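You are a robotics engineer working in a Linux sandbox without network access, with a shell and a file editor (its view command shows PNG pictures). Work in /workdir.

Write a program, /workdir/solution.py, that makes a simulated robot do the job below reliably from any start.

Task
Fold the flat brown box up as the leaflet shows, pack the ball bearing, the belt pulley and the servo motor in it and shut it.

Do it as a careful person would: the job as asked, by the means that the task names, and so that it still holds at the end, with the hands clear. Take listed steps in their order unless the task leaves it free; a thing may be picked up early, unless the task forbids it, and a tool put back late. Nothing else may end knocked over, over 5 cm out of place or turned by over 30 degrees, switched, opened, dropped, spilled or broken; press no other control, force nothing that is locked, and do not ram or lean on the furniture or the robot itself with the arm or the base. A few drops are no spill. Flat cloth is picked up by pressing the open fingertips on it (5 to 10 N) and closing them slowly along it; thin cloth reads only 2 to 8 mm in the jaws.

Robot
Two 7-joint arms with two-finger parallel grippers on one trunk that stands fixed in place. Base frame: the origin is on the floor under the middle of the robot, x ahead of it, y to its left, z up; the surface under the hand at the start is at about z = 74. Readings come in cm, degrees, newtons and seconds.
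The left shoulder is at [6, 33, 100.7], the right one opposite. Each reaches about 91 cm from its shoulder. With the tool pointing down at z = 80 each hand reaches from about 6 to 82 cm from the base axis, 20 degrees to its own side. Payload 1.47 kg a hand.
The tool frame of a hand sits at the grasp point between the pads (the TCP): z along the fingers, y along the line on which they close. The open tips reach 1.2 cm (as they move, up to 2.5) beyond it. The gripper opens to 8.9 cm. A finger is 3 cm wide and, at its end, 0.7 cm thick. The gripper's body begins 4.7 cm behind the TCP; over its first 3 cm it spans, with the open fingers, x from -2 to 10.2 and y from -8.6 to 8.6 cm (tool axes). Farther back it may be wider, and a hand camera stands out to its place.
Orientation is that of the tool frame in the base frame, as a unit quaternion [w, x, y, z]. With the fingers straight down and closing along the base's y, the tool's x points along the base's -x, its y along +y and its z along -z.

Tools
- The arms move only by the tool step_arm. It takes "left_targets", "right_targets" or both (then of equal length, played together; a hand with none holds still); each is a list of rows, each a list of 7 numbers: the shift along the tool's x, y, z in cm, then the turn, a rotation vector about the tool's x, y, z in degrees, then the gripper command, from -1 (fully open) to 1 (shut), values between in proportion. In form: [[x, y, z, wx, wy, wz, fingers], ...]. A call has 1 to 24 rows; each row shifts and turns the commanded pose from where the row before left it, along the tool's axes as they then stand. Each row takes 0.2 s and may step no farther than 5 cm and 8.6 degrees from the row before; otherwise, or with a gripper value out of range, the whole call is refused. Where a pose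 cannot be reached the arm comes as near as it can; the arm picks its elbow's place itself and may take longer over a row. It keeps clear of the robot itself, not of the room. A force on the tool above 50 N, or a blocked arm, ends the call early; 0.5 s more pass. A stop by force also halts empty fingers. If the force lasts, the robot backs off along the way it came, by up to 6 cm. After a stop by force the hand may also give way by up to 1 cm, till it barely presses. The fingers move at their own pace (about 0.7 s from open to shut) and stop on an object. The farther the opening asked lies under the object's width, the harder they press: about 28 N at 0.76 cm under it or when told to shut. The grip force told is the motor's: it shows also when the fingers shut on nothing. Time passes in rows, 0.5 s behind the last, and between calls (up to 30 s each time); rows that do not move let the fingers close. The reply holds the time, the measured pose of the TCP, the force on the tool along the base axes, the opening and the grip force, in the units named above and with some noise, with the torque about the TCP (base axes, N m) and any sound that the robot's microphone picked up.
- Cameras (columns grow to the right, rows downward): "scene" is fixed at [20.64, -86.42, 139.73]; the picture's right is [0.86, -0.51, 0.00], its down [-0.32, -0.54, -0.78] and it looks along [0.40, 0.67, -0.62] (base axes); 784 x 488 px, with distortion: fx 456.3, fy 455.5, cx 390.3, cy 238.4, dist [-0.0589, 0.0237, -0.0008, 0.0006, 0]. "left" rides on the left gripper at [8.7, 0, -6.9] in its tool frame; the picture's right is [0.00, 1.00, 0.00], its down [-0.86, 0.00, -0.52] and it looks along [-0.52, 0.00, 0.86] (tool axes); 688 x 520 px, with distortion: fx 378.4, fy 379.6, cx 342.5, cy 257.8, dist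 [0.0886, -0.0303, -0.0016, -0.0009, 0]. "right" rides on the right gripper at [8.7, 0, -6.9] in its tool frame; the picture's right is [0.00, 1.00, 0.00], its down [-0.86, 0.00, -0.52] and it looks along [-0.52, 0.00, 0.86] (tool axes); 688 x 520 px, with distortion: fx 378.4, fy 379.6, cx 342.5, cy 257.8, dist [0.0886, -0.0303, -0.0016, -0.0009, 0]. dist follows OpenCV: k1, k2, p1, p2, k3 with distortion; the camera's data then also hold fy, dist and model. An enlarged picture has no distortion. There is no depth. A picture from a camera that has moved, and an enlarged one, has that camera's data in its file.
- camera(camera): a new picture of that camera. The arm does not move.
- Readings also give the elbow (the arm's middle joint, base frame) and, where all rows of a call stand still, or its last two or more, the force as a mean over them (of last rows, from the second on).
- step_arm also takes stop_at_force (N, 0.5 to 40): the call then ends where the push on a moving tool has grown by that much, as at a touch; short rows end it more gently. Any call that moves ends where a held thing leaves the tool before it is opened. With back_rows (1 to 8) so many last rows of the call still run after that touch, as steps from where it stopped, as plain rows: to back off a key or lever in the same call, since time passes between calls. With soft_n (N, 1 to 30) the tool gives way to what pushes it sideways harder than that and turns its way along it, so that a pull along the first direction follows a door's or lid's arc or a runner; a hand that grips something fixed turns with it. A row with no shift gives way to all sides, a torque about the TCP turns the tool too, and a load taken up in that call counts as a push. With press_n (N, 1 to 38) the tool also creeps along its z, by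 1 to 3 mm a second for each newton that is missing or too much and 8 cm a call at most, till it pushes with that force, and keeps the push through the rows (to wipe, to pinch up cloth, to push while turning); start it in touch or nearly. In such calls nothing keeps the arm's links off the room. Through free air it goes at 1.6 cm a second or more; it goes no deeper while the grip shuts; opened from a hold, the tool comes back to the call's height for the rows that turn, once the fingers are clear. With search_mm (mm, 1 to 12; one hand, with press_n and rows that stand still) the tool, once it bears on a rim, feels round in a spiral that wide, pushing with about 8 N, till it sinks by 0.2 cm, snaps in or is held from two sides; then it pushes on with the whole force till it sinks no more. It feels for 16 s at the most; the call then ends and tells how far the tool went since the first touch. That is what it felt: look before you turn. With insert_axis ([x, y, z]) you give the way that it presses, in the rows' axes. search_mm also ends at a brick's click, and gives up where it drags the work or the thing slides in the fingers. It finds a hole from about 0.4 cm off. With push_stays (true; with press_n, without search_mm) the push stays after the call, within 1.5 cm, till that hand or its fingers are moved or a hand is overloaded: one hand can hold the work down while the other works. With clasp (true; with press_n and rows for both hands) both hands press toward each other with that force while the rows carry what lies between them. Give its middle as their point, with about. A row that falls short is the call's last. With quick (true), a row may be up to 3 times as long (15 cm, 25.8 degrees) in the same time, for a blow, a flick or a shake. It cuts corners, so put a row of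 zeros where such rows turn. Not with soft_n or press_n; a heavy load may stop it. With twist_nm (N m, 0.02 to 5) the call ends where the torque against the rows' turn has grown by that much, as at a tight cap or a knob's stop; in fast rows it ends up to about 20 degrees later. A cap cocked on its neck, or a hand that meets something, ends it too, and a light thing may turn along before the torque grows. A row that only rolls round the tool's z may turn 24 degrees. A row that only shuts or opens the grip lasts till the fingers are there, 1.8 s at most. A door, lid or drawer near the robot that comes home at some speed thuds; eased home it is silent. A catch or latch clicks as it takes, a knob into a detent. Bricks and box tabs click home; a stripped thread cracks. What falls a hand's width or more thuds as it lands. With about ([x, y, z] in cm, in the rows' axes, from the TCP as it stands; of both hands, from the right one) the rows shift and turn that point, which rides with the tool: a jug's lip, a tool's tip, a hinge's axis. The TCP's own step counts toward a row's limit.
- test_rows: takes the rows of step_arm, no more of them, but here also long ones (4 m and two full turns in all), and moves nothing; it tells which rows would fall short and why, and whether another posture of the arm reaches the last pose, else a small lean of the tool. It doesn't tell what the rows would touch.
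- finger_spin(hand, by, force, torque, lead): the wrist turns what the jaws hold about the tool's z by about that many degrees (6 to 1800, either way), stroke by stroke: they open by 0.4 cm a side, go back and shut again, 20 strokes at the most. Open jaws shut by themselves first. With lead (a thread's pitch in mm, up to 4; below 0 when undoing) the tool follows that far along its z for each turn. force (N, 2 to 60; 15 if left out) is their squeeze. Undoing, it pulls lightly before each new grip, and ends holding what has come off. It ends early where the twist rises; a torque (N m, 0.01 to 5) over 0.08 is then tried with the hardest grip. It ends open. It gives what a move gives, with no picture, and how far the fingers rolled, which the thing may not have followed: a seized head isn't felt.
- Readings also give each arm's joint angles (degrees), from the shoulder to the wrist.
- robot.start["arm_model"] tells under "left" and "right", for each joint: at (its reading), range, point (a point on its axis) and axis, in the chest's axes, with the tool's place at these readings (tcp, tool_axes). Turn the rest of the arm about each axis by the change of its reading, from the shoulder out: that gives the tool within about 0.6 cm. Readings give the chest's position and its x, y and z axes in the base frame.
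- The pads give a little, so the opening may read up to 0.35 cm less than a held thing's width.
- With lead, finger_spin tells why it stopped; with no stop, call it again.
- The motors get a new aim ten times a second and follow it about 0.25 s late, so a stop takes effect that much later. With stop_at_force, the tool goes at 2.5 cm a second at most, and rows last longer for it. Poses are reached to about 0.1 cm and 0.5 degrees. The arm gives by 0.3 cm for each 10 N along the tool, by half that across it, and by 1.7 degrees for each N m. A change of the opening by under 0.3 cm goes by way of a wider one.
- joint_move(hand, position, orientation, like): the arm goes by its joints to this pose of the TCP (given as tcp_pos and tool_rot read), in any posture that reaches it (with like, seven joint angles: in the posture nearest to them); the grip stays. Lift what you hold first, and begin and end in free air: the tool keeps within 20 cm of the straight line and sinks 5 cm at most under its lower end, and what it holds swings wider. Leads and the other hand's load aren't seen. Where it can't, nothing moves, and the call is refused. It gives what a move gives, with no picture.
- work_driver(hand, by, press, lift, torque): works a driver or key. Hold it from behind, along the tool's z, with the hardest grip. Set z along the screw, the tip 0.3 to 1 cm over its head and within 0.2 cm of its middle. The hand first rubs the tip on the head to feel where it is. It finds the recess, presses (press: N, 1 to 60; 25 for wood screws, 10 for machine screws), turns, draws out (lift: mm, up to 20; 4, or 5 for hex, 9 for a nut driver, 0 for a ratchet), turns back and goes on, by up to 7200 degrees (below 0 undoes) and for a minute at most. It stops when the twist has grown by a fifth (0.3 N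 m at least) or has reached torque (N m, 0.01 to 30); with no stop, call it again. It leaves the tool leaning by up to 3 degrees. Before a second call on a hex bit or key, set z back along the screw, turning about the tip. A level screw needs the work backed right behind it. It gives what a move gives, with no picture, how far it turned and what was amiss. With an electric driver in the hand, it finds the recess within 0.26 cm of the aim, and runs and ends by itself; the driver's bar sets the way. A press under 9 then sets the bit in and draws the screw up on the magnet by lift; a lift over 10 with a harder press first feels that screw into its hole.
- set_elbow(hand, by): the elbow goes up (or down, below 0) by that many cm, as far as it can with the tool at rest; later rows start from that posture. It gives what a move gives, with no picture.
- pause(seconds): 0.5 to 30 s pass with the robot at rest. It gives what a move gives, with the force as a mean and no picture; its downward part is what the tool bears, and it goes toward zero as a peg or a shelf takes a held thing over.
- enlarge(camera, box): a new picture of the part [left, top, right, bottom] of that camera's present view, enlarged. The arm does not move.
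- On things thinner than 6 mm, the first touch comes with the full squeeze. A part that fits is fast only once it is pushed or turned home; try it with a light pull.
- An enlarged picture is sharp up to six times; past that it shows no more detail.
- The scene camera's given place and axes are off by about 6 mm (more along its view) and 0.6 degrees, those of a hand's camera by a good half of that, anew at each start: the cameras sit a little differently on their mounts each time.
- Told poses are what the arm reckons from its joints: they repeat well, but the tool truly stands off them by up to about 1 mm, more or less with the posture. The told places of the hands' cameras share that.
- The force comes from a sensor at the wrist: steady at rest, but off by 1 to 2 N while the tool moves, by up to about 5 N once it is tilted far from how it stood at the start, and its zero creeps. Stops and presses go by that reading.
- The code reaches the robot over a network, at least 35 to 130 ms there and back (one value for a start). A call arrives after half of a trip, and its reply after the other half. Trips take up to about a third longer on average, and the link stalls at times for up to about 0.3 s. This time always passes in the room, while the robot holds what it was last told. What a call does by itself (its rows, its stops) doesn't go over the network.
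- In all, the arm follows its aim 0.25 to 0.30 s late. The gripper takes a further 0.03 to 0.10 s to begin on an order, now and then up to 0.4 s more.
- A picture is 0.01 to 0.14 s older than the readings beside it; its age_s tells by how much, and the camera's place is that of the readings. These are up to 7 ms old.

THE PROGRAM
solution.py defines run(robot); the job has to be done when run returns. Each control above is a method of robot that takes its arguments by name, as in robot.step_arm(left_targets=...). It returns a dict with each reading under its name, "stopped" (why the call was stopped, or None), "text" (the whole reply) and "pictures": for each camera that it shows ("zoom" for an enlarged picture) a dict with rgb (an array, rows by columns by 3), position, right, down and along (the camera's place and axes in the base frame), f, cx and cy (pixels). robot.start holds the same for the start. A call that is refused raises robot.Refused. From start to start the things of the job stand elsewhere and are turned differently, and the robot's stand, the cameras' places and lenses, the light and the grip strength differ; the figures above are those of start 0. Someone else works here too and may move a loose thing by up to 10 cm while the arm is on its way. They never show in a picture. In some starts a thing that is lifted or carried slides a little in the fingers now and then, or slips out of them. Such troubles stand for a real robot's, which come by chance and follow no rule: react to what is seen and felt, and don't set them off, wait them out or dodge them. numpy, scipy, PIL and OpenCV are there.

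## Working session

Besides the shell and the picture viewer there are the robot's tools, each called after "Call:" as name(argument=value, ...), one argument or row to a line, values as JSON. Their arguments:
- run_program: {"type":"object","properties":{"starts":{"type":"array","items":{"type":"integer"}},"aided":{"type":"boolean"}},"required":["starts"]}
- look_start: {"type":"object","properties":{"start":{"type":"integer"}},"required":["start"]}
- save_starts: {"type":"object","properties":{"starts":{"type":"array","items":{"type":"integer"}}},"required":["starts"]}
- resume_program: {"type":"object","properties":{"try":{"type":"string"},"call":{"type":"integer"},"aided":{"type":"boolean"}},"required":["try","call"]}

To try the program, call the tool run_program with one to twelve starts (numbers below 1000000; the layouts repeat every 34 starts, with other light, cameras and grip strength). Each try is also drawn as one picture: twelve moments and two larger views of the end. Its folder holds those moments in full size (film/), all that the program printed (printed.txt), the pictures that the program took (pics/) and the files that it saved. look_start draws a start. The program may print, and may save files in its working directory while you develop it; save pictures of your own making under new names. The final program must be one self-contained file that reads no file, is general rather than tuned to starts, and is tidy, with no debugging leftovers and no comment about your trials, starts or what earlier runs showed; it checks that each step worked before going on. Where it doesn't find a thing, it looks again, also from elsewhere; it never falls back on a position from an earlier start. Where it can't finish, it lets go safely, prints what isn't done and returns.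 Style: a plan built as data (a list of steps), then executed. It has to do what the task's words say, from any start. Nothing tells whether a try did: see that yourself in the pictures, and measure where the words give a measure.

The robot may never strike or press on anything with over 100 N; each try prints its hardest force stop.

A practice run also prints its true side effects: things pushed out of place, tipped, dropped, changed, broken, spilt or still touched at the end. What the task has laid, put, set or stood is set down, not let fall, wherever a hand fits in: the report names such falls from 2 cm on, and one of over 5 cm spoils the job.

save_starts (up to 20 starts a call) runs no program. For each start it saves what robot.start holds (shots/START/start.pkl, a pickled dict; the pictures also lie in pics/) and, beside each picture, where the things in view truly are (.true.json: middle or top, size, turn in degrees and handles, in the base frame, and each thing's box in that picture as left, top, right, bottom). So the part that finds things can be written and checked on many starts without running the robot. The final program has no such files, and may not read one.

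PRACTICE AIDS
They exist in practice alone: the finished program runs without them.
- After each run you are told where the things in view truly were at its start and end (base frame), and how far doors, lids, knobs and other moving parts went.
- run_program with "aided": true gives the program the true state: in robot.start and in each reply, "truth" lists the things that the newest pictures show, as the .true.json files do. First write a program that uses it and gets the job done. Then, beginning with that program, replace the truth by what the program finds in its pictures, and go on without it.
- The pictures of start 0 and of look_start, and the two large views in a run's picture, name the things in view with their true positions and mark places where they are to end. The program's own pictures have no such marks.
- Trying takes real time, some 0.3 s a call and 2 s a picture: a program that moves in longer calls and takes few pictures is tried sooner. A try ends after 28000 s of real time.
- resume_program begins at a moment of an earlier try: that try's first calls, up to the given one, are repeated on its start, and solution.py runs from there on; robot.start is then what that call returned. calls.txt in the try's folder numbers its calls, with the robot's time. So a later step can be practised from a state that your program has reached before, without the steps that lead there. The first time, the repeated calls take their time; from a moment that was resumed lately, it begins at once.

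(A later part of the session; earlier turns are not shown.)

```bash
cd /workdir; ls; wc -l src/*; cat src/a_motion.py
```

```text
dev
geo.py
lg
mk.sh
pics
runs
shots
sm
solution.py
src
src_049
start0
summ.py
v
  223 src/a_motion.py
  138 src/b_sight.py
  320 src/c_fold.py
  115 src/d_pack.py
  131 src/e_plan.py
   83 src/z_dev.py
 1010 total
import re
from collections import namedtuple
from contextlib import suppress
from functools import partial

import cv2
import numpy as np
from scipy.spatial.transform import Rotation

HANDS = ("left", "right")
SHOULDERS = {"left": np.array([6.0, 33.0, 100.7]), "right": np.array([6.0, -33.0, 100.7])}
TABLE = 74.0
JAW_SPAN = 8.9
PAD = 1.5  # half a finger's width
REACH = 69.5  # level distance from a shoulder at which the wrist still moves freely
GIVE = 0.038  # cm that a hand strays outward for each newton it presses down
UP = np.array([0.0, 0.0, 1.0])


class Failed(Exception):
    """A step could not be done."""


def turn(axis, degrees):
    """Rotation matrix for a turn about an axis."""
    axis = np.asarray(axis, float)
    return Rotation.from_rotvec(np.radians(degrees) * axis / np.linalg.norm(axis)).as_matrix()


def heading(degrees):
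    """Level unit vector."""
    return np.array([np.cos(np.radians(degrees)), np.sin(np.radians(degrees)), 0.0])


def down(yaw=0.0, lean=0.0, toward=0.0):
    """Tool pointing down, its camera toward `yaw`, its wrist leaning by `lean` toward `toward`."""
    return turn(heading(toward + 90), lean) @ turn(UP, yaw) @ np.diag([1.0, -1.0, -1.0])


def finger_length(opening):
    """How far the fingertips stand out beyond the TCP."""
    return np.sqrt(5.5 ** 2 - (opening / 2 - 0.85) ** 2) - 3.0


def outward(hand, aim):
    """Level direction from a hand's shoulder to an aim."""
    way = (aim.tcp - SHOULDERS[hand]) * [1, 1, 0]
    return way / np.linalg.norm(way)


def bearing_of(vector):
    return np.degrees(np.arctan2(vector[1], vector[0]))


def wrist_turn(hand, aim):
    """The tool's yaw, counted so that the wrist never has to turn the camera through the direction of its shoulder."""
    azimuth = bearing_of(outward(hand, aim))
    return azimuth + (bearing_of(aim.rot[:, 0]) - azimuth + 180) % 360 - 180


def arm_line(hand, aim):
    """Points along an arm as seen from above, from its shoulder to its wrist."""
    return np.linspace(SHOULDERS[hand], aim.tip - 27 * aim.rot[:, 2], 30)[:, :2]


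def in_reach(hand, aim):
    line = arm_line(hand, aim)
    return np.linalg.norm(line[-1] - line[0]) <= REACH


def arm_gap(aims):
    """How near the two arms come to each other, as seen from above."""
    left, right = (arm_line(hand, aims[hand]) for hand in HANDS)
    return np.linalg.norm(left[:, None] - right, axis=-1).min()


class Aim:
    """A pose of a hand, given by the point between its fingertips, and the opening of its jaws."""

    def __init__(self, tip, rot, opening=0.0):
        self.tip, self.rot, self.opening = np.asarray(tip, float), rot, opening
        self.tcp = self.tip - finger_length(opening) * rot[:, 2]

    @classmethod
    def at_tcp(cls, tcp, rot, opening):
        return cls(tcp + finger_length(opening) * rot[:, 2], rot, opening)

    def shifted(self, by):
        return Aim(self.tip + by, self.rot, self.opening)

    def raised(self, by):
        return self.shifted(by * UP)

    def opened(self, opening):
        return Aim(self.tip, self.rot, opening)


class Arms:
    """Moves the hands along paths of aims and keeps track of what they were last told."""

    def __init__(self, robot):
        self.robot, self.reply = robot, robot.start
        self.told, self.opening, self.clicks = {}, {}, 0
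        for hand in HANDS:
            self.told[hand] = self.pose(hand)
            self.opening[hand] = self.width(hand) if self.width(hand) > 0.4 else 0.0

    def pose(self, hand):
        w, x, y, z = self.reply[hand + "_tool_rot"]
        return np.array(self.reply[hand + "_tcp_pos"], float), Rotation.from_quat([x, y, z, w]).as_matrix()

    def width(self, hand):
        return self.reply[hand + "_width"]

    def force(self, hand):
        return np.array(self.reply.get(hand + "_mean force", self.reply[hand + "_wrist_force"]), float)

    def here(self, hand):
        """Where the hand is, as an aim."""
        return Aim.at_tcp(*self.pose(hand), self.opening[hand])

    def call(self, control, **arguments):
        self.reply = getattr(self.robot, control)(**arguments)
        self.clicks += sum(line.count("click") for line in self.reply["text"].splitlines() if line.startswith("heard"))
        trace(self, control, arguments)
        return self.reply

    def divide(self, paths, step, swing):
        """Cuts the paths into equally many aims, each within a row's reach of the one before."""
        stops = {hand: [] for hand in paths}
        last = {hand: self.told[hand] for hand in paths}
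        for index in range(max(map(len, paths.values()))):
            aims = {hand: path[min(index, len(path) - 1)] for hand, path in paths.items()}
            shifts = {hand: aim.tcp - last[hand][0] for hand, aim in aims.items()}
            turns = {hand: Rotation.from_matrix(last[hand][1].T @ aim.rot).as_rotvec() for hand, aim in aims.items()}
            count = int(np.ceil(max(max(np.linalg.norm(shifts[hand]) / step, np.degrees(np.linalg.norm(turns[hand])) / swing)
                                    for hand in aims) - 1e-6)) or 1
            for hand, aim in aims.items():
                for share in np.linspace(0, 1, count + 1)[1:]:
                    rot = last[hand][1] @ Rotation.from_rotvec(share * turns[hand]).as_matrix()
                    stops[hand].append(Aim.at_tcp(last[hand][0] + share * shifts[hand], rot, aim.opening))
                last[hand] = aim.tcp, aim.rot
        return stops

    def rows(self, hand, aims):
        rows, (tcp, rot) = [], self.told[hand]
        for aim in aims:
            spin = Rotation.from_matrix(rot.T @ aim.rot).as_rotvec(degrees=True)
            rows.append([float(value) for value in (*(rot.T @ (aim.tcp - tcp)), *spin, 1 - 2 * aim.opening / JAW_SPAN)])
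            tcp, rot = aim.tcp, aim.rot
        return rows

    def move(self, paths, step=4.0, swing=8.0, free=False, carrying=False, **options):
        """Plays one path a hand, together. Returns the stop by touch, if one was asked for and came."""
        paths = {hand: path if isinstance(path, list) else [path] for hand, path in paths.items()}
        while all(paths.values()):
            paths = self.divide(paths, step, swing)
            done = min(24, *map(len, paths.values()))
            reply = self.call("step_arm", **{hand + "_targets": self.rows(hand, path[:done]) for hand, path in paths.items()},
                              **options)
            stopped = reply["stopped"]
            if any(float(short) > 0.6 for short in re.findall(r"short by ([\d.]+) cm", reply["text"])):
                self.told = {hand: self.pose(hand) for hand in HANDS}
                raise Failed("a hand can't reach where it should")
            emptied = re.search(r"row (\d+).*left the tool", stopped or "")
            if emptied:
                done = min(done, int(emptied.group(1)))
            for hand, path in paths.items():
                adrift = stopped or "out of reach" in reply["text"] or "press_n" in options or (free and done == len(path))
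                self.opening[hand] = path[done - 1].opening
                self.told[hand] = self.pose(hand) if adrift else (path[done - 1].tcp, path[done - 1].rot)
            if stopped and not emptied and "stop_at_force" in options and "limit" not in stopped:
                return stopped
            if stopped and (carrying or not emptied):
                self.told = {hand: self.pose(hand) for hand in HANDS}
                raise Failed(stopped)
            paths = {hand: path[done:] for hand, path in paths.items()}
        return None

    def swing_to(self, hand, aim):
        """Goes through free air by the joints, into a posture with the elbow up."""
        side, azimuth = 1 if hand == "left" else -1, bearing_of(outward(hand, aim))
        like = [-side * azimuth, 10, 0, 110, 0, 60, side * (wrist_turn(hand, aim) - azimuth)]
        x, y, z, w = Rotation.from_matrix(aim.rot).as_quat()
        self.call("joint_move", hand=hand, position=[float(value) for value in aim.tcp],
                  orientation=[float(w), float(x), float(y), float(z)], like=[float(value) for value in like])
        self.told[hand] = self.pose(hand)

    def touch(self, hand, aim, force=3.0, step=0.15):
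        """Creeps toward the aim. Returns where the hand met something, or None."""
        stopped = self.move({hand: aim}, step=step, stop_at_force=force)
        return self.here(hand) if stopped else None

    def press(self, hand, force, tug=(0, 0, 0)):
        """From a touch, presses straight down until the hand is next moved, straining sideways by `tug` cm more."""
        aim = Aim.at_tcp(*self.told[hand], self.opening[hand]).shifted(np.asarray(tug, float))
        self.move({hand: [aim] * 4}, step=0.25, press_n=force, push_stays=True,
                  insert_axis=[float(value) for value in aim.rot.T @ -UP])

    def rise(self, hand, by):
        """Lifts the hand straight up into free air."""
        self.told[hand] = self.pose(hand)
        self.move({hand: self.here(hand).raised(by)}, step=2.5, free=True)

    def route(self, hand, aim, height):
        """A path at a safe height to above the aim, the wrist turning the way that its joint allows."""
        start = self.here(hand)
        twist = wrist_turn(hand, aim) - wrist_turn(hand, start)
        tilt = Rotation.from_matrix(turn(UP, -twist) @ aim.rot @ start.rot.T).as_rotvec()
        first, last = (end.raised(max(0.0, TABLE + height - end.tip[2])) for end in (start, aim))
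        count = int(max(abs(twist) / 40, 1)) + 1
        return [Aim(first.tip + share * (last.tip - first.tip),
                    turn(UP, share * twist) @ Rotation.from_rotvec(share * tilt).as_matrix() @ start.rot, aim.opening)
                for share in np.linspace(0, 1, count + 1)]

    def travel(self, hand, aim, height=10, carrying=False):
        """Takes the hand through free air to above its aim, and then carefully down."""
        self.told[hand] = self.pose(hand)
        path = self.route(hand, aim, height)
        self.move({hand: path}, free=True, carrying=carrying)
        lower = path[-1].tip[2] > aim.tip[2] + 0.01
        if lower and self.move({hand: aim}, step=2.0, free=True, carrying=carrying, stop_at_force=8):
            raise Failed(f"the {hand} hand met something on its way down")
```

```bash
cd /workdir; cat src/b_sight.py
```

```text
# The blank, in its own frame: x across it, y from the middle of the floor toward the front wall.
CARD = 0.3
HALF_X, HALF_Y, WALL = 10.15, 8.65, 5.32
EAR_Y = 8.33
SIDES = {-1: "near", 1: "far"}
ENDS = {-1: "back", 1: "front"}


def both_ways(half):
    return half + [(-x, y) for x, y in reversed(half)]


def cut_blank():
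    """Each panel's parent and outline. The outline's last and first corner lie on its crease."""
    panels = {
        "floor": (None, both_ways([(HALF_X, -HALF_Y), (HALF_X, HALF_Y)])),
        "front wall": ("floor", both_ways([(10.15, HALF_Y), (10.15, 13.96)])),
        "wall top": ("front wall", both_ways([(9.9, 13.96), (9.9, 14.65)])),
        "inner wall": ("wall top", both_ways([(9.9, 14.65), (9.6, 19.7)])),
        "back wall": ("floor", both_ways([(10.15, -HALF_Y), (10.15, -13.96)])),
        "lid": ("back wall", both_ways([(9.68, -13.96), (9.68, -30.24)])),
        "flap": ("lid", both_ways([(9.25, -30.24), (8.05, -34.7)]))}
    for side, name in SIDES.items():
        wing = [(9.68, -14.6), (11.0, -15.2), (12.4, -16.5), (14.1, -19.3), (14.1, -27.9), (9.68, -29.7)]
        wall = [(HALF_X, -EAR_Y), (HALF_X + WALL, -EAR_Y), (HALF_X + WALL, EAR_Y), (HALF_X, EAR_Y)]
        ear = [(10.4, EAR_Y), (10.4, 14.35), (14.2, 14.35), (15.25, 12.3), (15.25, EAR_Y)]
        panels[f"{name} wing"] = "lid", [(side * x, y) for x, y in wing]
        panels[f"{name} side"] = "floor", [(side * x, y) for x, y in wall]
        for end, place in ENDS.items():
            panels[f"{name} {place} ear"] = f"{name} side", [(side * x, end * y) for x, y in ear]
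    return {name: (parent, np.array([(x, y, CARD / 2) for x, y in outline])) for name, (parent, outline) in panels.items()}


PANELS = cut_blank()


class Box:
    """Where the box stands, and by how much each panel is folded up."""

    def __init__(self, x, y, yaw, folds=()):
        self.origin, self.yaw, self.rot = np.array([x, y, TABLE]), yaw, turn(UP, yaw)
        self.folds = {**dict.fromkeys(PANELS, 0.0), **dict(folds)}

    def world(self, points):
        return self.origin + np.asarray(points, float) @ self.rot.T

    def local(self, points):
        return (np.asarray(points, float) - self.origin) @ self.rot

    def aim(self, point, rot, opening=0.0):
        return Aim(self.world(point), self.rot @ rot, opening)

    def folded(self, folds):
        return Box(*self.origin[:2], self.yaw, {**self.folds, **folds})

    def frames(self):
        """For each panel the turn and the shift that take it from the flat blank to where it is."""
        frames = {}
        for name, (parent, outline) in PANELS.items():
            if parent is None:
                frames[name] = self.rot, self.origin
                continue
            axis = outline[0] - outline[-1]
            fold = turn(axis * np.sign(np.cross(axis, outline[1] - outline[0])[2]), self.folds[name])
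            rot, shift = frames[parent]
            frames[name] = rot @ fold, rot @ (outline[0] - fold @ outline[0]) + shift
        return frames


class View:
    """A picture from a hand's camera, taken with the jaws wide open."""

    def __init__(self, picture, mount):
        self.picture, self.rgb = picture, picture["rgb"].astype(np.float32)
        self.remount(mount)
        self.clear = np.full(self.rgb.shape[:2], 255, np.uint8)
        height, width = self.clear.shape
        for side in (-1, 1):
            finger = np.array([(0.19, 0.63), (0.28, 0.63), (0.5, 0.93), (0.5, 1), (0.23, 1), (0.17, 0.72)])
            cv2.fillPoly(self.clear, [np.int32((finger * [side, 1] + [0.5, 0]) * [width, height])], 0)

    def remount(self, mount):
        """Corrects the camera's told place by a shift and a turn in its own axes."""
        axes = np.array([self.picture[key] for key in ("right", "down", "along")], float).T
        self.position = self.picture["position"] + axes @ mount[:3]
        self.axes = axes @ Rotation.from_rotvec(mount[3:], degrees=True).as_matrix()

    def project(self, points):
        """Column and row at which points show."""
        x, y, z = np.moveaxis((points - self.position) @ self.axes, -1, 0)
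        x, y = x / np.maximum(z, 0.1), y / np.maximum(z, 0.1)
        k1, k2, p1, p2, k3 = self.picture["dist"]
        r = np.minimum(x * x + y * y, 2.0)
        radial = 1 + r * (k1 + r * (k2 + r * k3))
        return np.stack([self.picture["f"] * (x * radial + 2 * p1 * x * y + p2 * (r + 2 * x * x)) + self.picture["cx"],
                         self.picture["fy"] * (y * radial + 2 * p2 * x * y + p1 * (r + 2 * y * y)) + self.picture["cy"]], -1)

    def sample(self, pixels):
        """The colours at a table of pixels, and whether each is in plain sight."""
        pixels = pixels.astype(np.float32)
        return (cv2.remap(self.rgb, pixels, None, cv2.INTER_LINEAR, borderMode=cv2.BORDER_REPLICATE),
                cv2.remap(self.clear, pixels, None, cv2.INTER_NEAREST) > 0)

    def from_above(self, grid, height):
        """The picture laid onto a level plane over the table."""
        return self.sample(self.project(grid.points + height * UP))


class Grid:
    """A raster on the table: rows run along x, columns along y."""

    def __init__(self, low, high, cell):
        self.low, self.cell = np.array(low, float), cell
        x, y = np.meshgrid(*(np.arange(first, last, cell) for first, last in zip(low, high)), indexing="ij")
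        self.points = np.stack([x, y, np.full_like(x, TABLE)], -1)

    def peak(self, scores):
        index = np.unravel_index(np.argmax(scores), scores.shape)
        return self.points[index], scores[index]


DESK = Grid((20, -72), (96, 52), 0.5)


def bare_table(views):
    """Where the raster shows wood or card: light and warm in colour, unlike the floor, paper and other furniture."""
    votes = 0
    for view in views:
        colours, seen = view.from_above(DESK, 0)
        warmth, light = colours[..., 0] - colours[..., 2], colours.sum(-1)
        warm = seen & (warmth > 0.45 * np.percentile(warmth[seen], 90))
        votes = votes + np.where(warm & (light > 0.55 * np.median(light[warm])), 1, -1) * seen
    return cv2.morphologyEx(np.uint8(votes > 0), cv2.MORPH_CLOSE, np.ones((3, 3))) > 0


CAMERA_PLACE, CAMERA_AXIS = np.array([8.7, 0, -6.9]), np.array([-0.52, 0, 0.86])  # in the tool's axes
Part = namedtuple("Part", "at yaw")
```

```bash
cd /workdir; cat src/c_fold.py
```

```text
def between(keys, counts):
    """Rows of numbers that run evenly from each key to the next."""
    keys = np.array(keys, float)
    return [first + share * (last - first) for first, last, count in zip(keys, keys[1:], counts)
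            for share in np.linspace(0, 1, count + 1)[1:]]


def land(job, hand, point, rot, height=10):
    """Sets the shut fingers down on the card."""
    aim = job.box.aim([*point, CARD], rot)
    job.arms.travel(hand, aim.raised(1.0), height)
    touched = job.arms.touch(hand, aim.raised(-0.9))
    if touched is None:
        raise Failed("the card isn't under the fingers")
    return touched


def hold(job, hand, point, rot, force, pull=(0, 0, 0), height=10):
    """Holds the card down, straining by `pull` against what the other hand is about to do."""
    touched = land(job, hand, point, rot, height)
    job.arms.press(hand, force, job.box.rot @ pull - GIVE * force * outward(hand, touched))


def let_go(job, hand, opening=3.0):
    aim = job.arms.here(hand).opened(opening)
    job.arms.move({hand: [aim] * 3 + [aim.raised(9)]}, step=2.5, free=True)


def drag_blank(job):
    """Draws the flat blank toward the work place with one fingertip, which slips over it by about two fifths of the way."""
    box = job.box
    way = job.place.origin - box.origin
    way *= min(1.0, 12 / np.linalg.norm(way)) / 0.6
    start = np.array([0, -7, 0]) - 0.2 * way @ box.rot
    hand, idle = sorted(HANDS, key=lambda hand: np.linalg.norm(box.world(start) - SHOULDERS[hand]))
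    azimuth = bearing_of(box.world(start) - SHOULDERS[hand]) - box.yaw
    rest(job, idle)
    touched = land(job, hand, start[:2], down(azimuth, 25, azimuth + 180))
    job.arms.press(hand, 8)
    job.arms.move({hand: touched.shifted(way)}, step=0.9, press_n=8, insert_axis=[float(v) for v in touched.rot.T @ -UP])
    job.arms.rise(hand, 10)
    job.box = Box(*(box.origin + 0.6 * way)[:2], box.yaw, box.folds)


def stands_at(box, place):
    return np.linalg.norm(box.origin - place.origin) < 2.0 and abs(box.yaw - place.yaw) < 5


def on_the_way(box, place):
    """Poses in short steps from where the box stands to a place."""
    count = int(max(np.linalg.norm(place.origin - box.origin), abs(place.yaw - box.yaw) / 2)) + 2
    return [Box(*row, box.folds) for row in np.linspace([*box.origin[:2], box.yaw], [*place.origin[:2], place.yaw], count)]


def carry_box(job, side, place):
    """Takes a raised side between the jaws and slides the box by it."""
    lean = turn([0, 1, 0], side * np.clip(77 - job.box.folds[f"{SIDES[side]} side"], 0, 15))
    poses = on_the_way(job.box, place)
    path = [pose.aim([side * HALF_X, 0, CARD / 2] + lean @ [0, -3, WALL - 2.0], lean @ down(-90)) for pose in poses]
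    job.arms.travel("right", path[0].opened(5), job.headroom)
    job.arms.move({"right": path[:1] * 4})
    if not 0.1 < job.arms.width("right") < 0.8:
        raise Failed("the side isn't between the jaws")
    job.arms.move({"right": path})
    job.box = poses[-1]
    let_go(job, "right", 4)


class Crease:
    """A crease that lies on the table, with the panel beyond it, as met by the narrow side of the shut fingers."""

    def __init__(self, box, hinge, outward, length, yaw=None):
        self.box, self.hinge, self.out, self.length = box, np.array([*hinge, 0.0]), heading(outward), length
        self.along, self.rot = heading(outward + 90), down(outward if yaw is None else yaw)

    def aim(self, out, height, along=0.0):
        return self.box.aim(self.hinge + (out + PAD) * self.out + along * self.along + height * UP, self.rot)

    def out_of(self, aim):
        return (self.box.local(aim.tip) - self.hinge) @ self.out - PAD

    def on_panel(self, angle, overlap, along=0.0):
        """The fingers against the outside of the panel, reaching `overlap` down from its edge."""
        c, s = np.cos(np.radians(angle)), np.sin(np.radians(angle))
        if angle <= 90:
            return self.aim(self.length * c + CARD / 2 * s, max(0.2, CARD / 2 * (1 - c) + self.length * s - overlap), along)
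        return self.aim((self.length - overlap) * c + CARD / 2 * s, CARD / 2 * (1 - c) + (self.length - overlap) * s, along)


def feel_edge(job, hand, crease):
    """Finds a flat panel's edge by touch and corrects the crease's place. Returns the height at which to push on it."""
    arms, edge = job.arms, crease.length
    arms.travel(hand, crease.aim(edge + 0.8, 0.6), 3)
    on_table = arms.touch(hand, crease.aim(edge + 0.8, -0.4))
    table = on_table.tip[2] - TABLE if on_table else -0.05
    arms.move({hand: [crease.aim(edge + 0.8, table + 0.3), crease.aim(edge + 0.8, table + 0.1)]})
    touched = arms.touch(hand, crease.aim(edge - 0.8, table + 0.1), force=4, step=0.1)
    if touched is None:
        raise Failed("the edge of the card isn't there")
    crease.hinge += (crease.out_of(touched) - edge) * crease.out
    if not on_table:  # the panel overhangs the table, and the fingers may reach lower
        arms.move({hand: crease.aim(edge + 0.25, 0.2)})
        on_table = arms.touch(hand, crease.aim(edge + 0.25, -0.6))
        table = on_table.tip[2] - TABLE if on_table else -0.5
    return table


def lift_edge(job, hand, crease, push, top, release=True):
    """Pushes on the edge of a flat panel and carries it up by friction. Returns whether it came along."""
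    arms, edge = job.arms, crease.length
    out = job.box.rot @ crease.out
    table = feel_edge(job, hand, crease)
    sunk = table - 0.1 - 0.02 * push * out @ outward(hand, arms.here(hand))
    bite = push / 25
    arms.move({hand: [crease.aim(edge + 0.2, table + 0.05)] + [crease.aim(edge + 0.15, table - 0.08)] * 2
               + [crease.aim(edge - bite / 2, (table - 0.1 + sunk) / 2)] + [crease.aim(edge - bite, sunk)] * 3})
    bite += np.clip((push - arms.force(hand) @ out) / 15, 0, 0.8)
    arms.move({hand: [crease.aim(edge - bite, sunk)] * 3})
    for first in range(0, top, 12):
        angles = np.radians(first + np.array([4, 8, 12, 12, 12]))
        arms.move({hand: [crease.aim((edge - bite) * np.cos(a), sunk + (edge - bite) * np.sin(a)) for a in angles]})
        felt = arms.force(hand) @ (out * np.cos(angles[-1]) + UP * np.sin(angles[-1]))
        if felt < 2.5:
            break
        bite += np.clip((push - felt) / 20, -0.3, 0.3)
    if release:
        high = arms.here(hand).tip[2] - TABLE
        arms.move({hand: [crease.aim(edge + 1.1, high), crease.aim(edge + 1.1, 0.3)]}, step=1.0, free=True)
    return felt >= 2.5


def start_fold(job, hand, crease, push, top=48):
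    """Gives a flat panel a first bend, so that a finger fits under its edge."""
    if not any(lift_edge(job, hand, crease, push * share, top) for share in (1.0, 1.15, 0.85)):
        raise Failed("the panel didn't come up")


def sweep(job, hand, crease, peak, slide=0.0):
    """Pushes a lifted panel over to `peak` degrees, sliding along it away from the other hand, and lets it come back."""
    out = job.box.rot @ crease.out
    path = [crease.on_panel(a, np.interp(a, [10, 60], [0.7, 1.2]), np.interp(a, [60, 120], [0, slide]))
            .shifted(-np.interp(a, [35, 75], [0.7, 0]) * out) for a in np.linspace(10, peak, 22)]
    job.arms.move({hand: path[:1] + path + path[-1:]})
    back = [crease.on_panel(a, 1.2, slide) for a in np.arange(min(peak, 180) - 13, 60, -15)]
    job.arms.move({hand: back + [back[-1].raised(7)]}, free=True)


Roles = namedtuple("Roles", "worker holder crease slide point rot")


def roles_for_side(box, side):
    """Which hand folds a side and which holds the floor, so that both reach and the arms stay apart; None if they can't."""
    way, choices = 0 if side > 0 else 180, []
    for worker, holder, flip in (("right", "left", 1), ("left", "right", -1)):
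        azimuth = bearing_of(box.world([side * 16, 0, 0]) - SHOULDERS[worker]) - box.yaw
        crease = Crease(box, [side * HALF_X, 0], way, WALL, azimuth + np.clip((way - azimuth + 180) % 360 - 180, -160, 160))
        roles = Roles(worker, holder, crease, -5 * side * flip, (-0.25 - 1.25 * side, 2.5 * flip), down(20 * flip, 20, 110 * flip))
        holding = box.aim([*roles.point, 0], roles.rot)
        working = crease.aim(WALL + 0.8, 0), crease.on_panel(153, 1.2, roles.slide)
        gap = min(arm_gap({worker: aim, holder: holding}) for aim in working)
        if gap > 12 and in_reach(holder, holding) and all(in_reach(worker, aim) for aim in working):
            choices.append((min(gap, 14), worker == "right", roles))
    return max(choices)[2] if choices else None


def fold_side(job, side):
    arms, roles = job.arms, roles_for_side(job.box, side)
    if roles is None:
        raise Failed("the side is out of reach")
    if roles.holder == "right":
        arms.travel("right", job.box.aim([0, -14, 12], roles.rot))
    arms.travel(roles.worker, roles.crease.aim(WALL + 0.8, 3))
    hold(job, roles.holder, roles.point, roles.rot, 24, 0.65 * roles.crease.out)
    start_fold(job, roles.worker, roles.crease, 16)
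    sweep(job, roles.worker, roles.crease, 153, roles.slide)
    arms.rise(roles.holder, 10)


def fold_ear(job, hand, side, end):
    """Takes an ear by its top edge and rolls it round its crease, far enough for it to spring back to square."""
    arms, box = job.arms, job.box
    lean = turn([0, 1, 0], 5 * side)
    foot = np.array([side * HALF_X, end * EAR_Y, CARD / 2])

    def at(angle, opening=0.0, height=WALL - 1.7):
        roll = lean @ turn(UP, side * end * angle)
        return box.aim(foot + roll @ [0, end * 4.2, height], roll @ down(-90 * side * end), opening)

    arms.travel(hand, at(0, 5))
    arms.move({hand: [at(0)] * 4})
    arms.move({hand: [at(angle) for angle in np.linspace(0, 152, 20)] + [at(152)] * 2})
    arms.move({hand: [at(angle) for angle in np.linspace(152, 82, 10)] + [at(82, 2)] * 3 + [at(82, 2, 12)]}, step=2.5, free=True)


def fold_ears(job):
    job.arms.travel("right", job.box.aim([5, -14, 12], down(0)))
    hold(job, "left", [-3, 12.5], down(20, 25, 110), 10)
    for side, end in ((1, 1), (1, -1), (-1, -1)):
        fold_ear(job, "right", side, end)
    hold(job, "right", [2, -5], down(0, 25, -90), 10)
    job.arms.rise("left", 10)
    fold_ear(job, "left", -1, 1)
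    job.arms.rise("right", 12)


def lift_front(job):
    arms, box = job.arms, job.box
    arms.travel("left", box.aim([0, 21, 10], down(90)))
    hold(job, "right", [0, -3], down(0, 28, -90), 20, [0, 0.3, 0])
    start_fold(job, "left", Crease(box, [0, HALF_Y + WALL], 90, 5.74), 10.5, 60)
    arms.rise("right", 11)


def roll_front(job):
    """One finger rolls the front wall over the ears while the other keeps the near side upright, then backs the wall."""
    arms, box = job.arms, job.box

    def at(x, y, z, opening, lean, yaw):
        rot = down(yaw, lean, yaw + 90)
        return box.aim([x, y + PAD * np.sin(np.radians(yaw)), z] - rot[:, 1] * opening / 2, rot, opening)

    def astride(lean, opening=0.0, height=0.7, y=8.2):
        return box.aim([-5.5, y, height], down(0, lean, 90), opening)

    far_side = box.aim([HALF_X, -2, 2.2], down(-90))
    arms.travel("right", far_side.opened(5).shifted(box.rot @ [0.7, 0, 0]))
    arms.move({"right": [far_side] * 5})
    keys = [(-4.9, 20.5, 0.3, 0, 0, 90), (-4.9, 19.4, 0.6, 0, 0, 90), (-4.9, 18.2, 2.7, 0, 0, 90), (-4.9, 16.0, 5.2, 8.6, 0, 90),
            (-4.9, 12.3, 7.4, 8.6, 20, 90), (-4.9, 7.0, 8.2, 8.6, 28, 90), (-2.5, 7.0, 8.2, 8.6, 28, 90), (-2.4, 5.4, 7.3, 8.6, 25, 90),
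            (-2.5, 4.4, 6.3, 8.6, 23, 90), (-2.9, 4.1, 5.0, 8.6, 22, 90), (-5.5, 4.1, 4.8, 8.6, 22, 90), (-5.5, 3.7, 4.8, 8.6, 22, 45),
            (-5.5, 4.3, 4.8, 8.6, 22, 0), (-5.5, 4.3, 4.8, 5.0, 22, 0), (-5.5, 4.8, 3.3, 4.4, 20, 0), (-5.5, 5.3, 1.7, 3.8, 12, 0),
            (-5.5, 5.7, 0.5, 3.3, 0, 0)]
    arms.travel("left", at(*keys[0]), 6)
    path = [at(*row) for row in between(keys, [2, 3, 5, 5, 6, 3, 3, 3, 4, 3, 6, 6, 6, 2, 3, 3])]
    for first, last in zip([0,24,34,43,49,55,57,60],[24,34,43,49,55,57,60,63]):
        arms.move({"left": path[first:last]})
    arms.move({"left": [astride(0, 2.5, 0.6, 7.7)] * 2 + [astride(0, 1.5, 0.6, 8.0)] * 2 + [astride(0)] * 4})
    for _ in range(3):
        if arms.width("left") < 1.3:
            break
        arms.move({"left": [astride(lean, 0, 0.7 + lean / 30) for lean in (3, 6, 9, 12, 12)]})
        arms.move({"left": [astride(lean) for lean in (8, 4, 0, -4, -4, 0, 0)]})
    arms.move({"left": [astride(0, 3)] * 3 + [astride(0, 3, 7.5)] + [astride(0, 0, 7.5)] * 2}, free=True)
    arms.touch("left", astride(0, 0, 4.5), force=6)
    arms.rise("left", 8)
    let_go(job, "right")


def raise_back(job):
    """Creases the back wall, by tipping the tray up while the lid is held on the table."""
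    arms, box = job.arms, job.box
    crease = Crease(box, [0, -HALF_Y], 90, 2 * HALF_Y + CARD / 2)
    arms.travel("left", crease.aim(crease.length + 0.8, 8))
    hold(job, "right", [0, -27], down(0, 30, -90), 20, [0, 0.3, 0])
    lift_edge(job, "left", crease, 7, 24, False)
    path = [crease.on_panel(a, np.interp(a, [24, 50], [0.3, 1.2])).shifted(box.rot @ [0, np.interp(a, [24, 50], [-0.3, 0]), 0])
            for a in np.linspace(26, 88, 16)]
    arms.move({"left": path[:4]})
    arms.move({"left": path[4:8]})
    arms.move({"left": path[8:]})
    arms.move({"left": [crease.on_panel(a, 1.2) for a in np.linspace(85, 15, 13)]})


def crease_lid(job):
    arms, box = job.arms, job.box
    raise_back(job)
    hold(job, "left", [0, -18.5], down(20, 30, 115), 22, height=16)
    arms.rise("right", 8)
    pull = np.zeros(3)
    for crease, push, peak, slide in ((Crease(box, [9.68, -21.5], 0, 4.42), 14, 185, -4.5),
                                      (Crease(box, [0, -30.24], -90, 4.46), 16, 115, 0),
                                      (Crease(box, [-9.68, -21.5], 180, 4.42), 14, 185, 4.5)):
        if slide > 0:
            arms.travel("right", box.aim([-15, -35, 10], down(-135)))
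        arms.travel("right", crease.aim(crease.length + 0.8, 3))
        arms.press("left", 22, box.rot @ (0.5 * crease.out - pull))
        pull = 0.5 * crease.out
        start_fold(job, "right", crease, push)
        sweep(job, "right", crease, peak, slide)
    arms.travel("right", box.aim([-15, -40, 18], down(-135)))
    arms.press("left", 22, box.rot @ -pull)
    arms.move({"left": arms.here("left").raised(10)}, step=0.8, free=True)


def shut_lid(job):
    arms, box = job.arms, job.box
    hinge = np.array([0, -HALF_Y, 5.46])

    def on_lid(back, lid, reach):
        swung = turn([1, 0, 0], -back - lid)
        point = [0, -HALF_Y, CARD / 2] + turn([1, 0, 0], -back) @ [0, -5.31, 0] + swung @ [0, -reach, -CARD / 2]
        rot = down(-90, 35, -90)
        side = 1 if back + lid < 145 else -1
        return box.aim(point + side * PAD * (rot[:, 0] - swung[:, 1]), rot)

    def at_flap(slope):
        edge = hinge + turn([1, 0, 0], 26) @ [0, 16.28, 0] + turn([1, 0, 0], -slope) @ [0, 4.5, 0]
        return box.aim([0, edge[1] + 0.15 + PAD, max(6.0, edge[2] - 2.0)], down(90))

    stop = box.aim([0, 8.9, 5.7], down(90, 20, 90))
    arms.travel("left", stop.raised(0.8))
    arms.touch("left", stop.raised(-0.6))
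    arms.press("left", 8, -GIVE * 8 * outward("left", stop))
    arms.travel("right", on_lid(14, 0, 12.7).shifted(box.rot @ [0, -6, 0]), 18)
    keys = [(14, 0, 12.7), (90, 0, 12.7), (90, 20, 12), (90, 48, 7), (90, 52, 7)]
    arms.move({"right": [on_lid(*row) for row in keys[:1] + between(keys, [14, 5, 8, 1])]})
    arms.rise("left", 3)
    arms.move({"left": box.aim([0, 14.5, 8.5], down(90))})
    arms.move({"right": [on_lid(90, lid, 7) for lid in np.linspace(52, 64, 5)]})
    arms.move({"left": [at_flap(slope) for slope in np.linspace(15, 76, 12)]})
    arms.move({"right": [on_lid(90, lid, 7) for lid in np.linspace(64, 76, 4)]})
    arms.move({"right": [on_lid(90, lid, 7) for lid in np.linspace(76, 86, 4)]})
    arms.move({"left": [box.aim([0, 10.5, 6.6], down(90)), box.aim([0, 10.5, 11], down(90))]})
    arms.rise("right", 10)
    arms.travel("right", box.aim([0, -22, 16], down(-90)))
    arms.move({"left": [box.aim([0, 5.5, 11], down(90))]})
    arms.touch("left", box.aim([0, 5.5, 5.3], down(90)), force=12, step=0.4)
    arms.rise("left", 8)
```

```bash
cd /workdir; cat src/d_pack.py; cat src/e_plan.py
```

```text
PACKING = {"ball bearing": (-5.6, 1.0), "belt pulley": (0.0, -1.2), "servo motor": (5.6, 1.0)}  # places in the tray
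# Ways to grip each part: the heading of the pads and their middle, in the part's own axes, and the width that they meet.
GRIPS = {"ball bearing": [(direction, (0, 0), 4.7) for direction in range(0, 180, 15)],
         "belt pulley": [(direction, (0, 0), 4.4) for direction in range(0, 180, 15)],
         "servo motor": [(90, (0, -1.4), 4.0), (0, (-1.2, -0.25), 3.6)]}
READY = 7.4  # opening of the jaws on the way down to a part
TIP_CLEARANCE = 0.3


def distance_from(box, points, half_width, back, front):
    """How far points are from a rectangle that goes with the box."""
    x, y, _ = np.moveaxis(box.local(points), -1, 0)
    return np.hypot(np.maximum(abs(x) - half_width, 0), np.maximum(np.maximum(back - y, y - front), 0))


def in_the_way(job, points):
    """Whether a part lying there would be met by the box or the hands, or be too far off to take from straight above."""
    room = distance_from(job.place, points, 15.5, -35, 24)
    for pose in on_the_way(job.box, job.place):
        room = np.minimum(room, np.minimum(distance_from(pose, points, 15.5, -35, 14.4), distance_from(pose, points, 10, 0, 20)) + 0.7)
    return (room < 4.5) | (np.linalg.norm((points - SHOULDERS["left"])[..., :2], axis=-1) > REACH)


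def free_spot(job, name):
    """The nearest patch of bare table that is out of the way."""
    edge_room = cv2.distanceTransform(np.uint8(job.bare), cv2.DIST_L2, 5) * DESK.cell
    way_room = cv2.distanceTransform(np.uint8(~in_the_way(job, DESK.points)), cv2.DIST_L2, 5) * DESK.cell
    part_room = np.min([np.linalg.norm(DESK.points - part.at, axis=-1) for other, part in job.parts.items() if other != name], 0)
    room = np.minimum(np.minimum(edge_room - 3.5, 1.5 * way_room - 0.7), part_room - 7.0)
    spot, _ = DESK.peak(np.minimum(room, 2.5) - 0.04 * np.linalg.norm(DESK.points - job.parts[name].at, axis=-1) - 9 * (room <= 0))
    if room.max() <= 0:
        raise Failed(f"there is no free spot for the {name}")
    return spot


class Grasp(namedtuple("Grasp", "yaw lean width offset")):
    """The left hand's hold on a part: `offset` leads from the part's middle to the pads, in axes that turn with the hand."""

    def aim(self, at, opening):
        slant = np.sin(np.radians(self.lean))
        tip = at + turn(UP, self.yaw) @ (self.offset + [1.2 * slant, 0, TIP_CLEARANCE + PAD * slant])
        return with_jaws(Aim(tip, down(self.yaw, self.lean, self.yaw + 180), self.width), opening)


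def with_jaws(aim, opening):
    return Aim.at_tcp(aim.tcp, aim.rot, opening)


def choose_grasp(job, name):
    """The grasp that is in reach with the least lean and leaves the fingers most room."""
    part, choices = job.parts[name], []
    azimuth = bearing_of(part.at - SHOULDERS["left"])
    for direction, point, width in GRIPS[name]:
        yaw = azimuth + (part.yaw + direction - azimuth + 90) % 180 - 90
        leaning = (Grasp(yaw, lean, width, turn(UP, part.yaw - yaw) @ [*point, 0]) for lean in range(0, 41, 5))
        grasp = next((grasp for grasp in leaning if in_reach("left", grasp.aim(part.at, 0))), None)
        if grasp:
            fingers = grasp.aim(part.at, 0).tip + np.outer([-1, 1], heading(yaw + 90)) * (READY / 2 + 0.6)
            room = min(np.linalg.norm(fingers - other.at, axis=1).min() for other in job.parts.values() if other is not part)
            choices.append((3 * max(0, 5.5 - room) + grasp.lean / 10 + abs(yaw - azimuth) / 120, grasp))
    if not choices:
        raise Failed(f"the {name} is out of reach")
    return min(choices, key=lambda choice: choice[0])[1]


def move_part(job, name, spot, yaw=None, height=3.5):
    """Picks a part up, carries it over at a height and sets it down gently."""
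    arms, part, grasp = job.arms, job.parts[name], choose_grasp(job, name)
    arms.travel("left", grasp.aim(part.at, READY))
    arms.move({"left": [grasp.aim(part.at, 0)] * 5})
    if abs(arms.width("left") - grasp.width) > 0.8:
        raise Failed(f"the {name} isn't between the jaws")
    job.carried = name
    goal = (grasp if yaw is None else grasp._replace(yaw=yaw)).aim(spot, 0)
    arms.travel("left", goal.raised(2.0), height, carrying=True)
    if arms.width("left") < grasp.width - 1.0:
        raise Failed(f"the {name} slipped out")
    set_down(job, goal.raised(-0.8))
    job.parts[name] = part._replace(at=np.array([*spot[:2], TABLE]))


def set_down(job, lowest):
    """Lowers the held part till it bears on something, and lets go."""
    arms = job.arms
    arms.move({"left": lowest}, step=0.2, stop_at_force=3, carrying=True)
    rest = with_jaws(arms.here("left"), arms.width("left") + 1.5)
    arms.move({"left": [rest] * 3 + [rest.raised(9)]}, step=2.0, free=True)
    job.carried = None


def strays(job):
    return [name for name, part in job.parts.items() if in_the_way(job, part.at)]


def make_room(job):
    rest(job, "right")
    for name in strays(job):
        find_part(job, name)
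        move_part(job, name, free_spot(job, name))


def packed(job, name):
    x, y, _ = job.box.local(job.parts[name].at)
    return abs(x) < 7.0 and abs(y) < 5.5


def pack(job, name):
    rest(job, "right")
    find_part(job, name)
    if choose_grasp(job, name).lean > 0:
        move_part(job, name, free_spot(job, name))
        find_part(job, name)
    move_part(job, name, job.box.world([*PACKING[name], CARD]), job.box.yaw, 7.5)


class Job:
    """What the program knows of the work."""

    def __init__(self, robot):
        self.arms = Arms(robot)
        self.mounts = {hand: np.zeros(6) for hand in HANDS}
        self.box = self.place = self.bare = self.carried = None
        self.parts = {}

    @property
    def headroom(self):
        return 18 if self.box is None or self.box.folds["back wall"] > 8 else 10


def overhead(point, height, yaw=0.0):
    """The hand, jaws open, with its camera looking down at a point of the table from a height."""
    rot = down(yaw, 20, yaw + 180)
    along = rot @ CAMERA_AXIS
    return Aim.at_tcp(np.array([*point[:2], TABLE]) + along * height / along[2] - rot @ CAMERA_PLACE, rot, JAW_SPAN)


def photograph(job, hand):
    return View(job.arms.robot.camera(camera=hand)["pictures"][hand], job.mounts[hand])


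def look(job, hand, point, height, yaw=0.0):
    job.arms.travel(hand, overhead(point, height, yaw), job.headroom)
    return photograph(job, hand)


def rest(job, hand):
    job.arms.travel(hand, Aim([44, 26 if hand == "left" else -46, TABLE + 24], down(), JAW_SPAN), job.headroom)


def survey(job):
    arms = job.arms
    arms.move({hand: with_jaws(arms.here(hand), JAW_SPAN) for hand in HANDS})
    views = []
    for hand, point in (("right", (52, -28)), ("left", (52, 22)), ("left", (62, 2))):
        arms.swing_to(hand, overhead(point, 48))
        views.append(photograph(job, hand))
    job.bare = bare_table(views)
    job.box = find_blank(views)
    job.parts = find_parts(views)
    columns = job.bare[:, job.bare.sum(0) > 40]
    edge = DESK.low[0] + DESK.cell * np.median(columns.argmax(0))
    job.place = Box(np.clip(edge + 7.5, 51.0, 54.5), -17.0, 0.0)
    print("edge", edge, job.box.origin, job.box.yaw)


def inspect(job, panels=()):
    rest(job, "left")
    view = look(job, "right", job.box.world([-3, -5, 0]), 36)
    job.box = refit(view, job.box, panels)


def find_part(job, name):
    view = look(job, "left", job.parts[name].at, 22, bearing_of(job.parts[name].at - SHOULDERS["left"]))
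    job.parts.update(find_parts([view]))


def calibrate(job):
    for yaw in (80, -70):
        look(job, "right", job.box.world([0, -3, 0]), 36, yaw)
    job.calibrated = True


def back_off(job):
    """Sets down or lets go what the hands hold, and lifts them clear."""
    arms = job.arms
    arms.told = {hand: arms.pose(hand) for hand in HANDS}
    if job.carried and arms.width("left") > 1.5:
        here = arms.here("left")
        set_down(job, here.raised(TABLE - here.tip[2]))
    job.carried = None
    for hand in sorted(HANDS, key=lambda hand: abs(arms.force(hand)[2])):
        aim = arms.here(hand)
        if arms.opening[hand] < arms.width(hand) - 0.15:
            aim = with_jaws(aim, min(JAW_SPAN, arms.width(hand) + 2.0))
        with suppress(Failed):
            arms.move({hand: [aim] * 3 + [aim.raised(max(0.0, TABLE + 14 - aim.tip[2]))]}, step=1.0, free=True)
    with suppress(Failed):
        arms.move({hand: arms.here(hand).shifted(-10 * outward(hand, arms.here(hand)) + 6 * UP) for hand in HANDS}, free=True)


Step = namedtuple("Step", "what act done panels", defaults=[()])


def folding(what, act, wanted):
    """A step that is done when each of some panels stands within its range of angles."""
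    return Step(what, act, lambda job: all(low <= job.box.folds[name] <= high for name, (low, high) in wanted.items()), tuple(wanted))


def lid_place(job):
    return Box(*job.place.world([0, 11, 0])[:2], 0.0)


PLAN = [
    Step("move the parts out of the way", make_room, lambda job: not strays(job)),
    Step("draw the blank within reach", drag_blank, lambda job: roles_for_side(job.box, -1) is not None),
    folding("fold up the near side", partial(fold_side, side=-1), {"near side": (58, 100)}),
    Step("slide the blank to the work place", lambda job: carry_box(job, -1, job.place), lambda job: stands_at(job.box, job.place)),
    Step("calibrate", calibrate, lambda job: hasattr(job, "calibrated")),
    folding("fold up the far side", partial(fold_side, side=1), {"far side": (58, 100)}),
    folding("turn the ears in", fold_ears, {f"{side} {end} ear": (65, 110) for side in SIDES.values() for end in ENDS.values()}),
    folding("lift the front", lift_front, {"wall top": (12, 120)}),
    folding("roll the front wall over the ears and lock it", roll_front, {"front wall": (80, 100), "wall top": (60, 120), "inner wall": (60, 120)}),
    Step("slide the tray to the left", lambda job: carry_box(job, 1, lid_place(job)), lambda job: stands_at(job.box, lid_place(job))),
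    folding("raise the back wall and fold the lid's wings and flap", crease_lid,
            {"back wall": (10, 100), "far wing": (78, 110), "near wing": (78, 110), "flap": (35, 75)}),
    *(Step(f"pack the {name}", partial(pack, name=name), partial(packed, name=name)) for name in PACKING),
    folding("shut the lid", shut_lid, {"back wall": (82, 100), "lid": (84, 100)}),
]
TRIES = 1


def carry_out(job, step):
    for _ in range(1 if len(step.panels) > 1 else 3):
        if step.done(job):
            return
        print("==", step.what, job.arms.reply["time"])
        try:
            step.act(job)
        except (Failed, job.arms.robot.Refused) as trouble:
            print(f"{step.what}: {trouble}")
            back_off(job)
        inspect(job, step.panels)
    if not step.done(job):
        raise Failed("it didn't work out")
```

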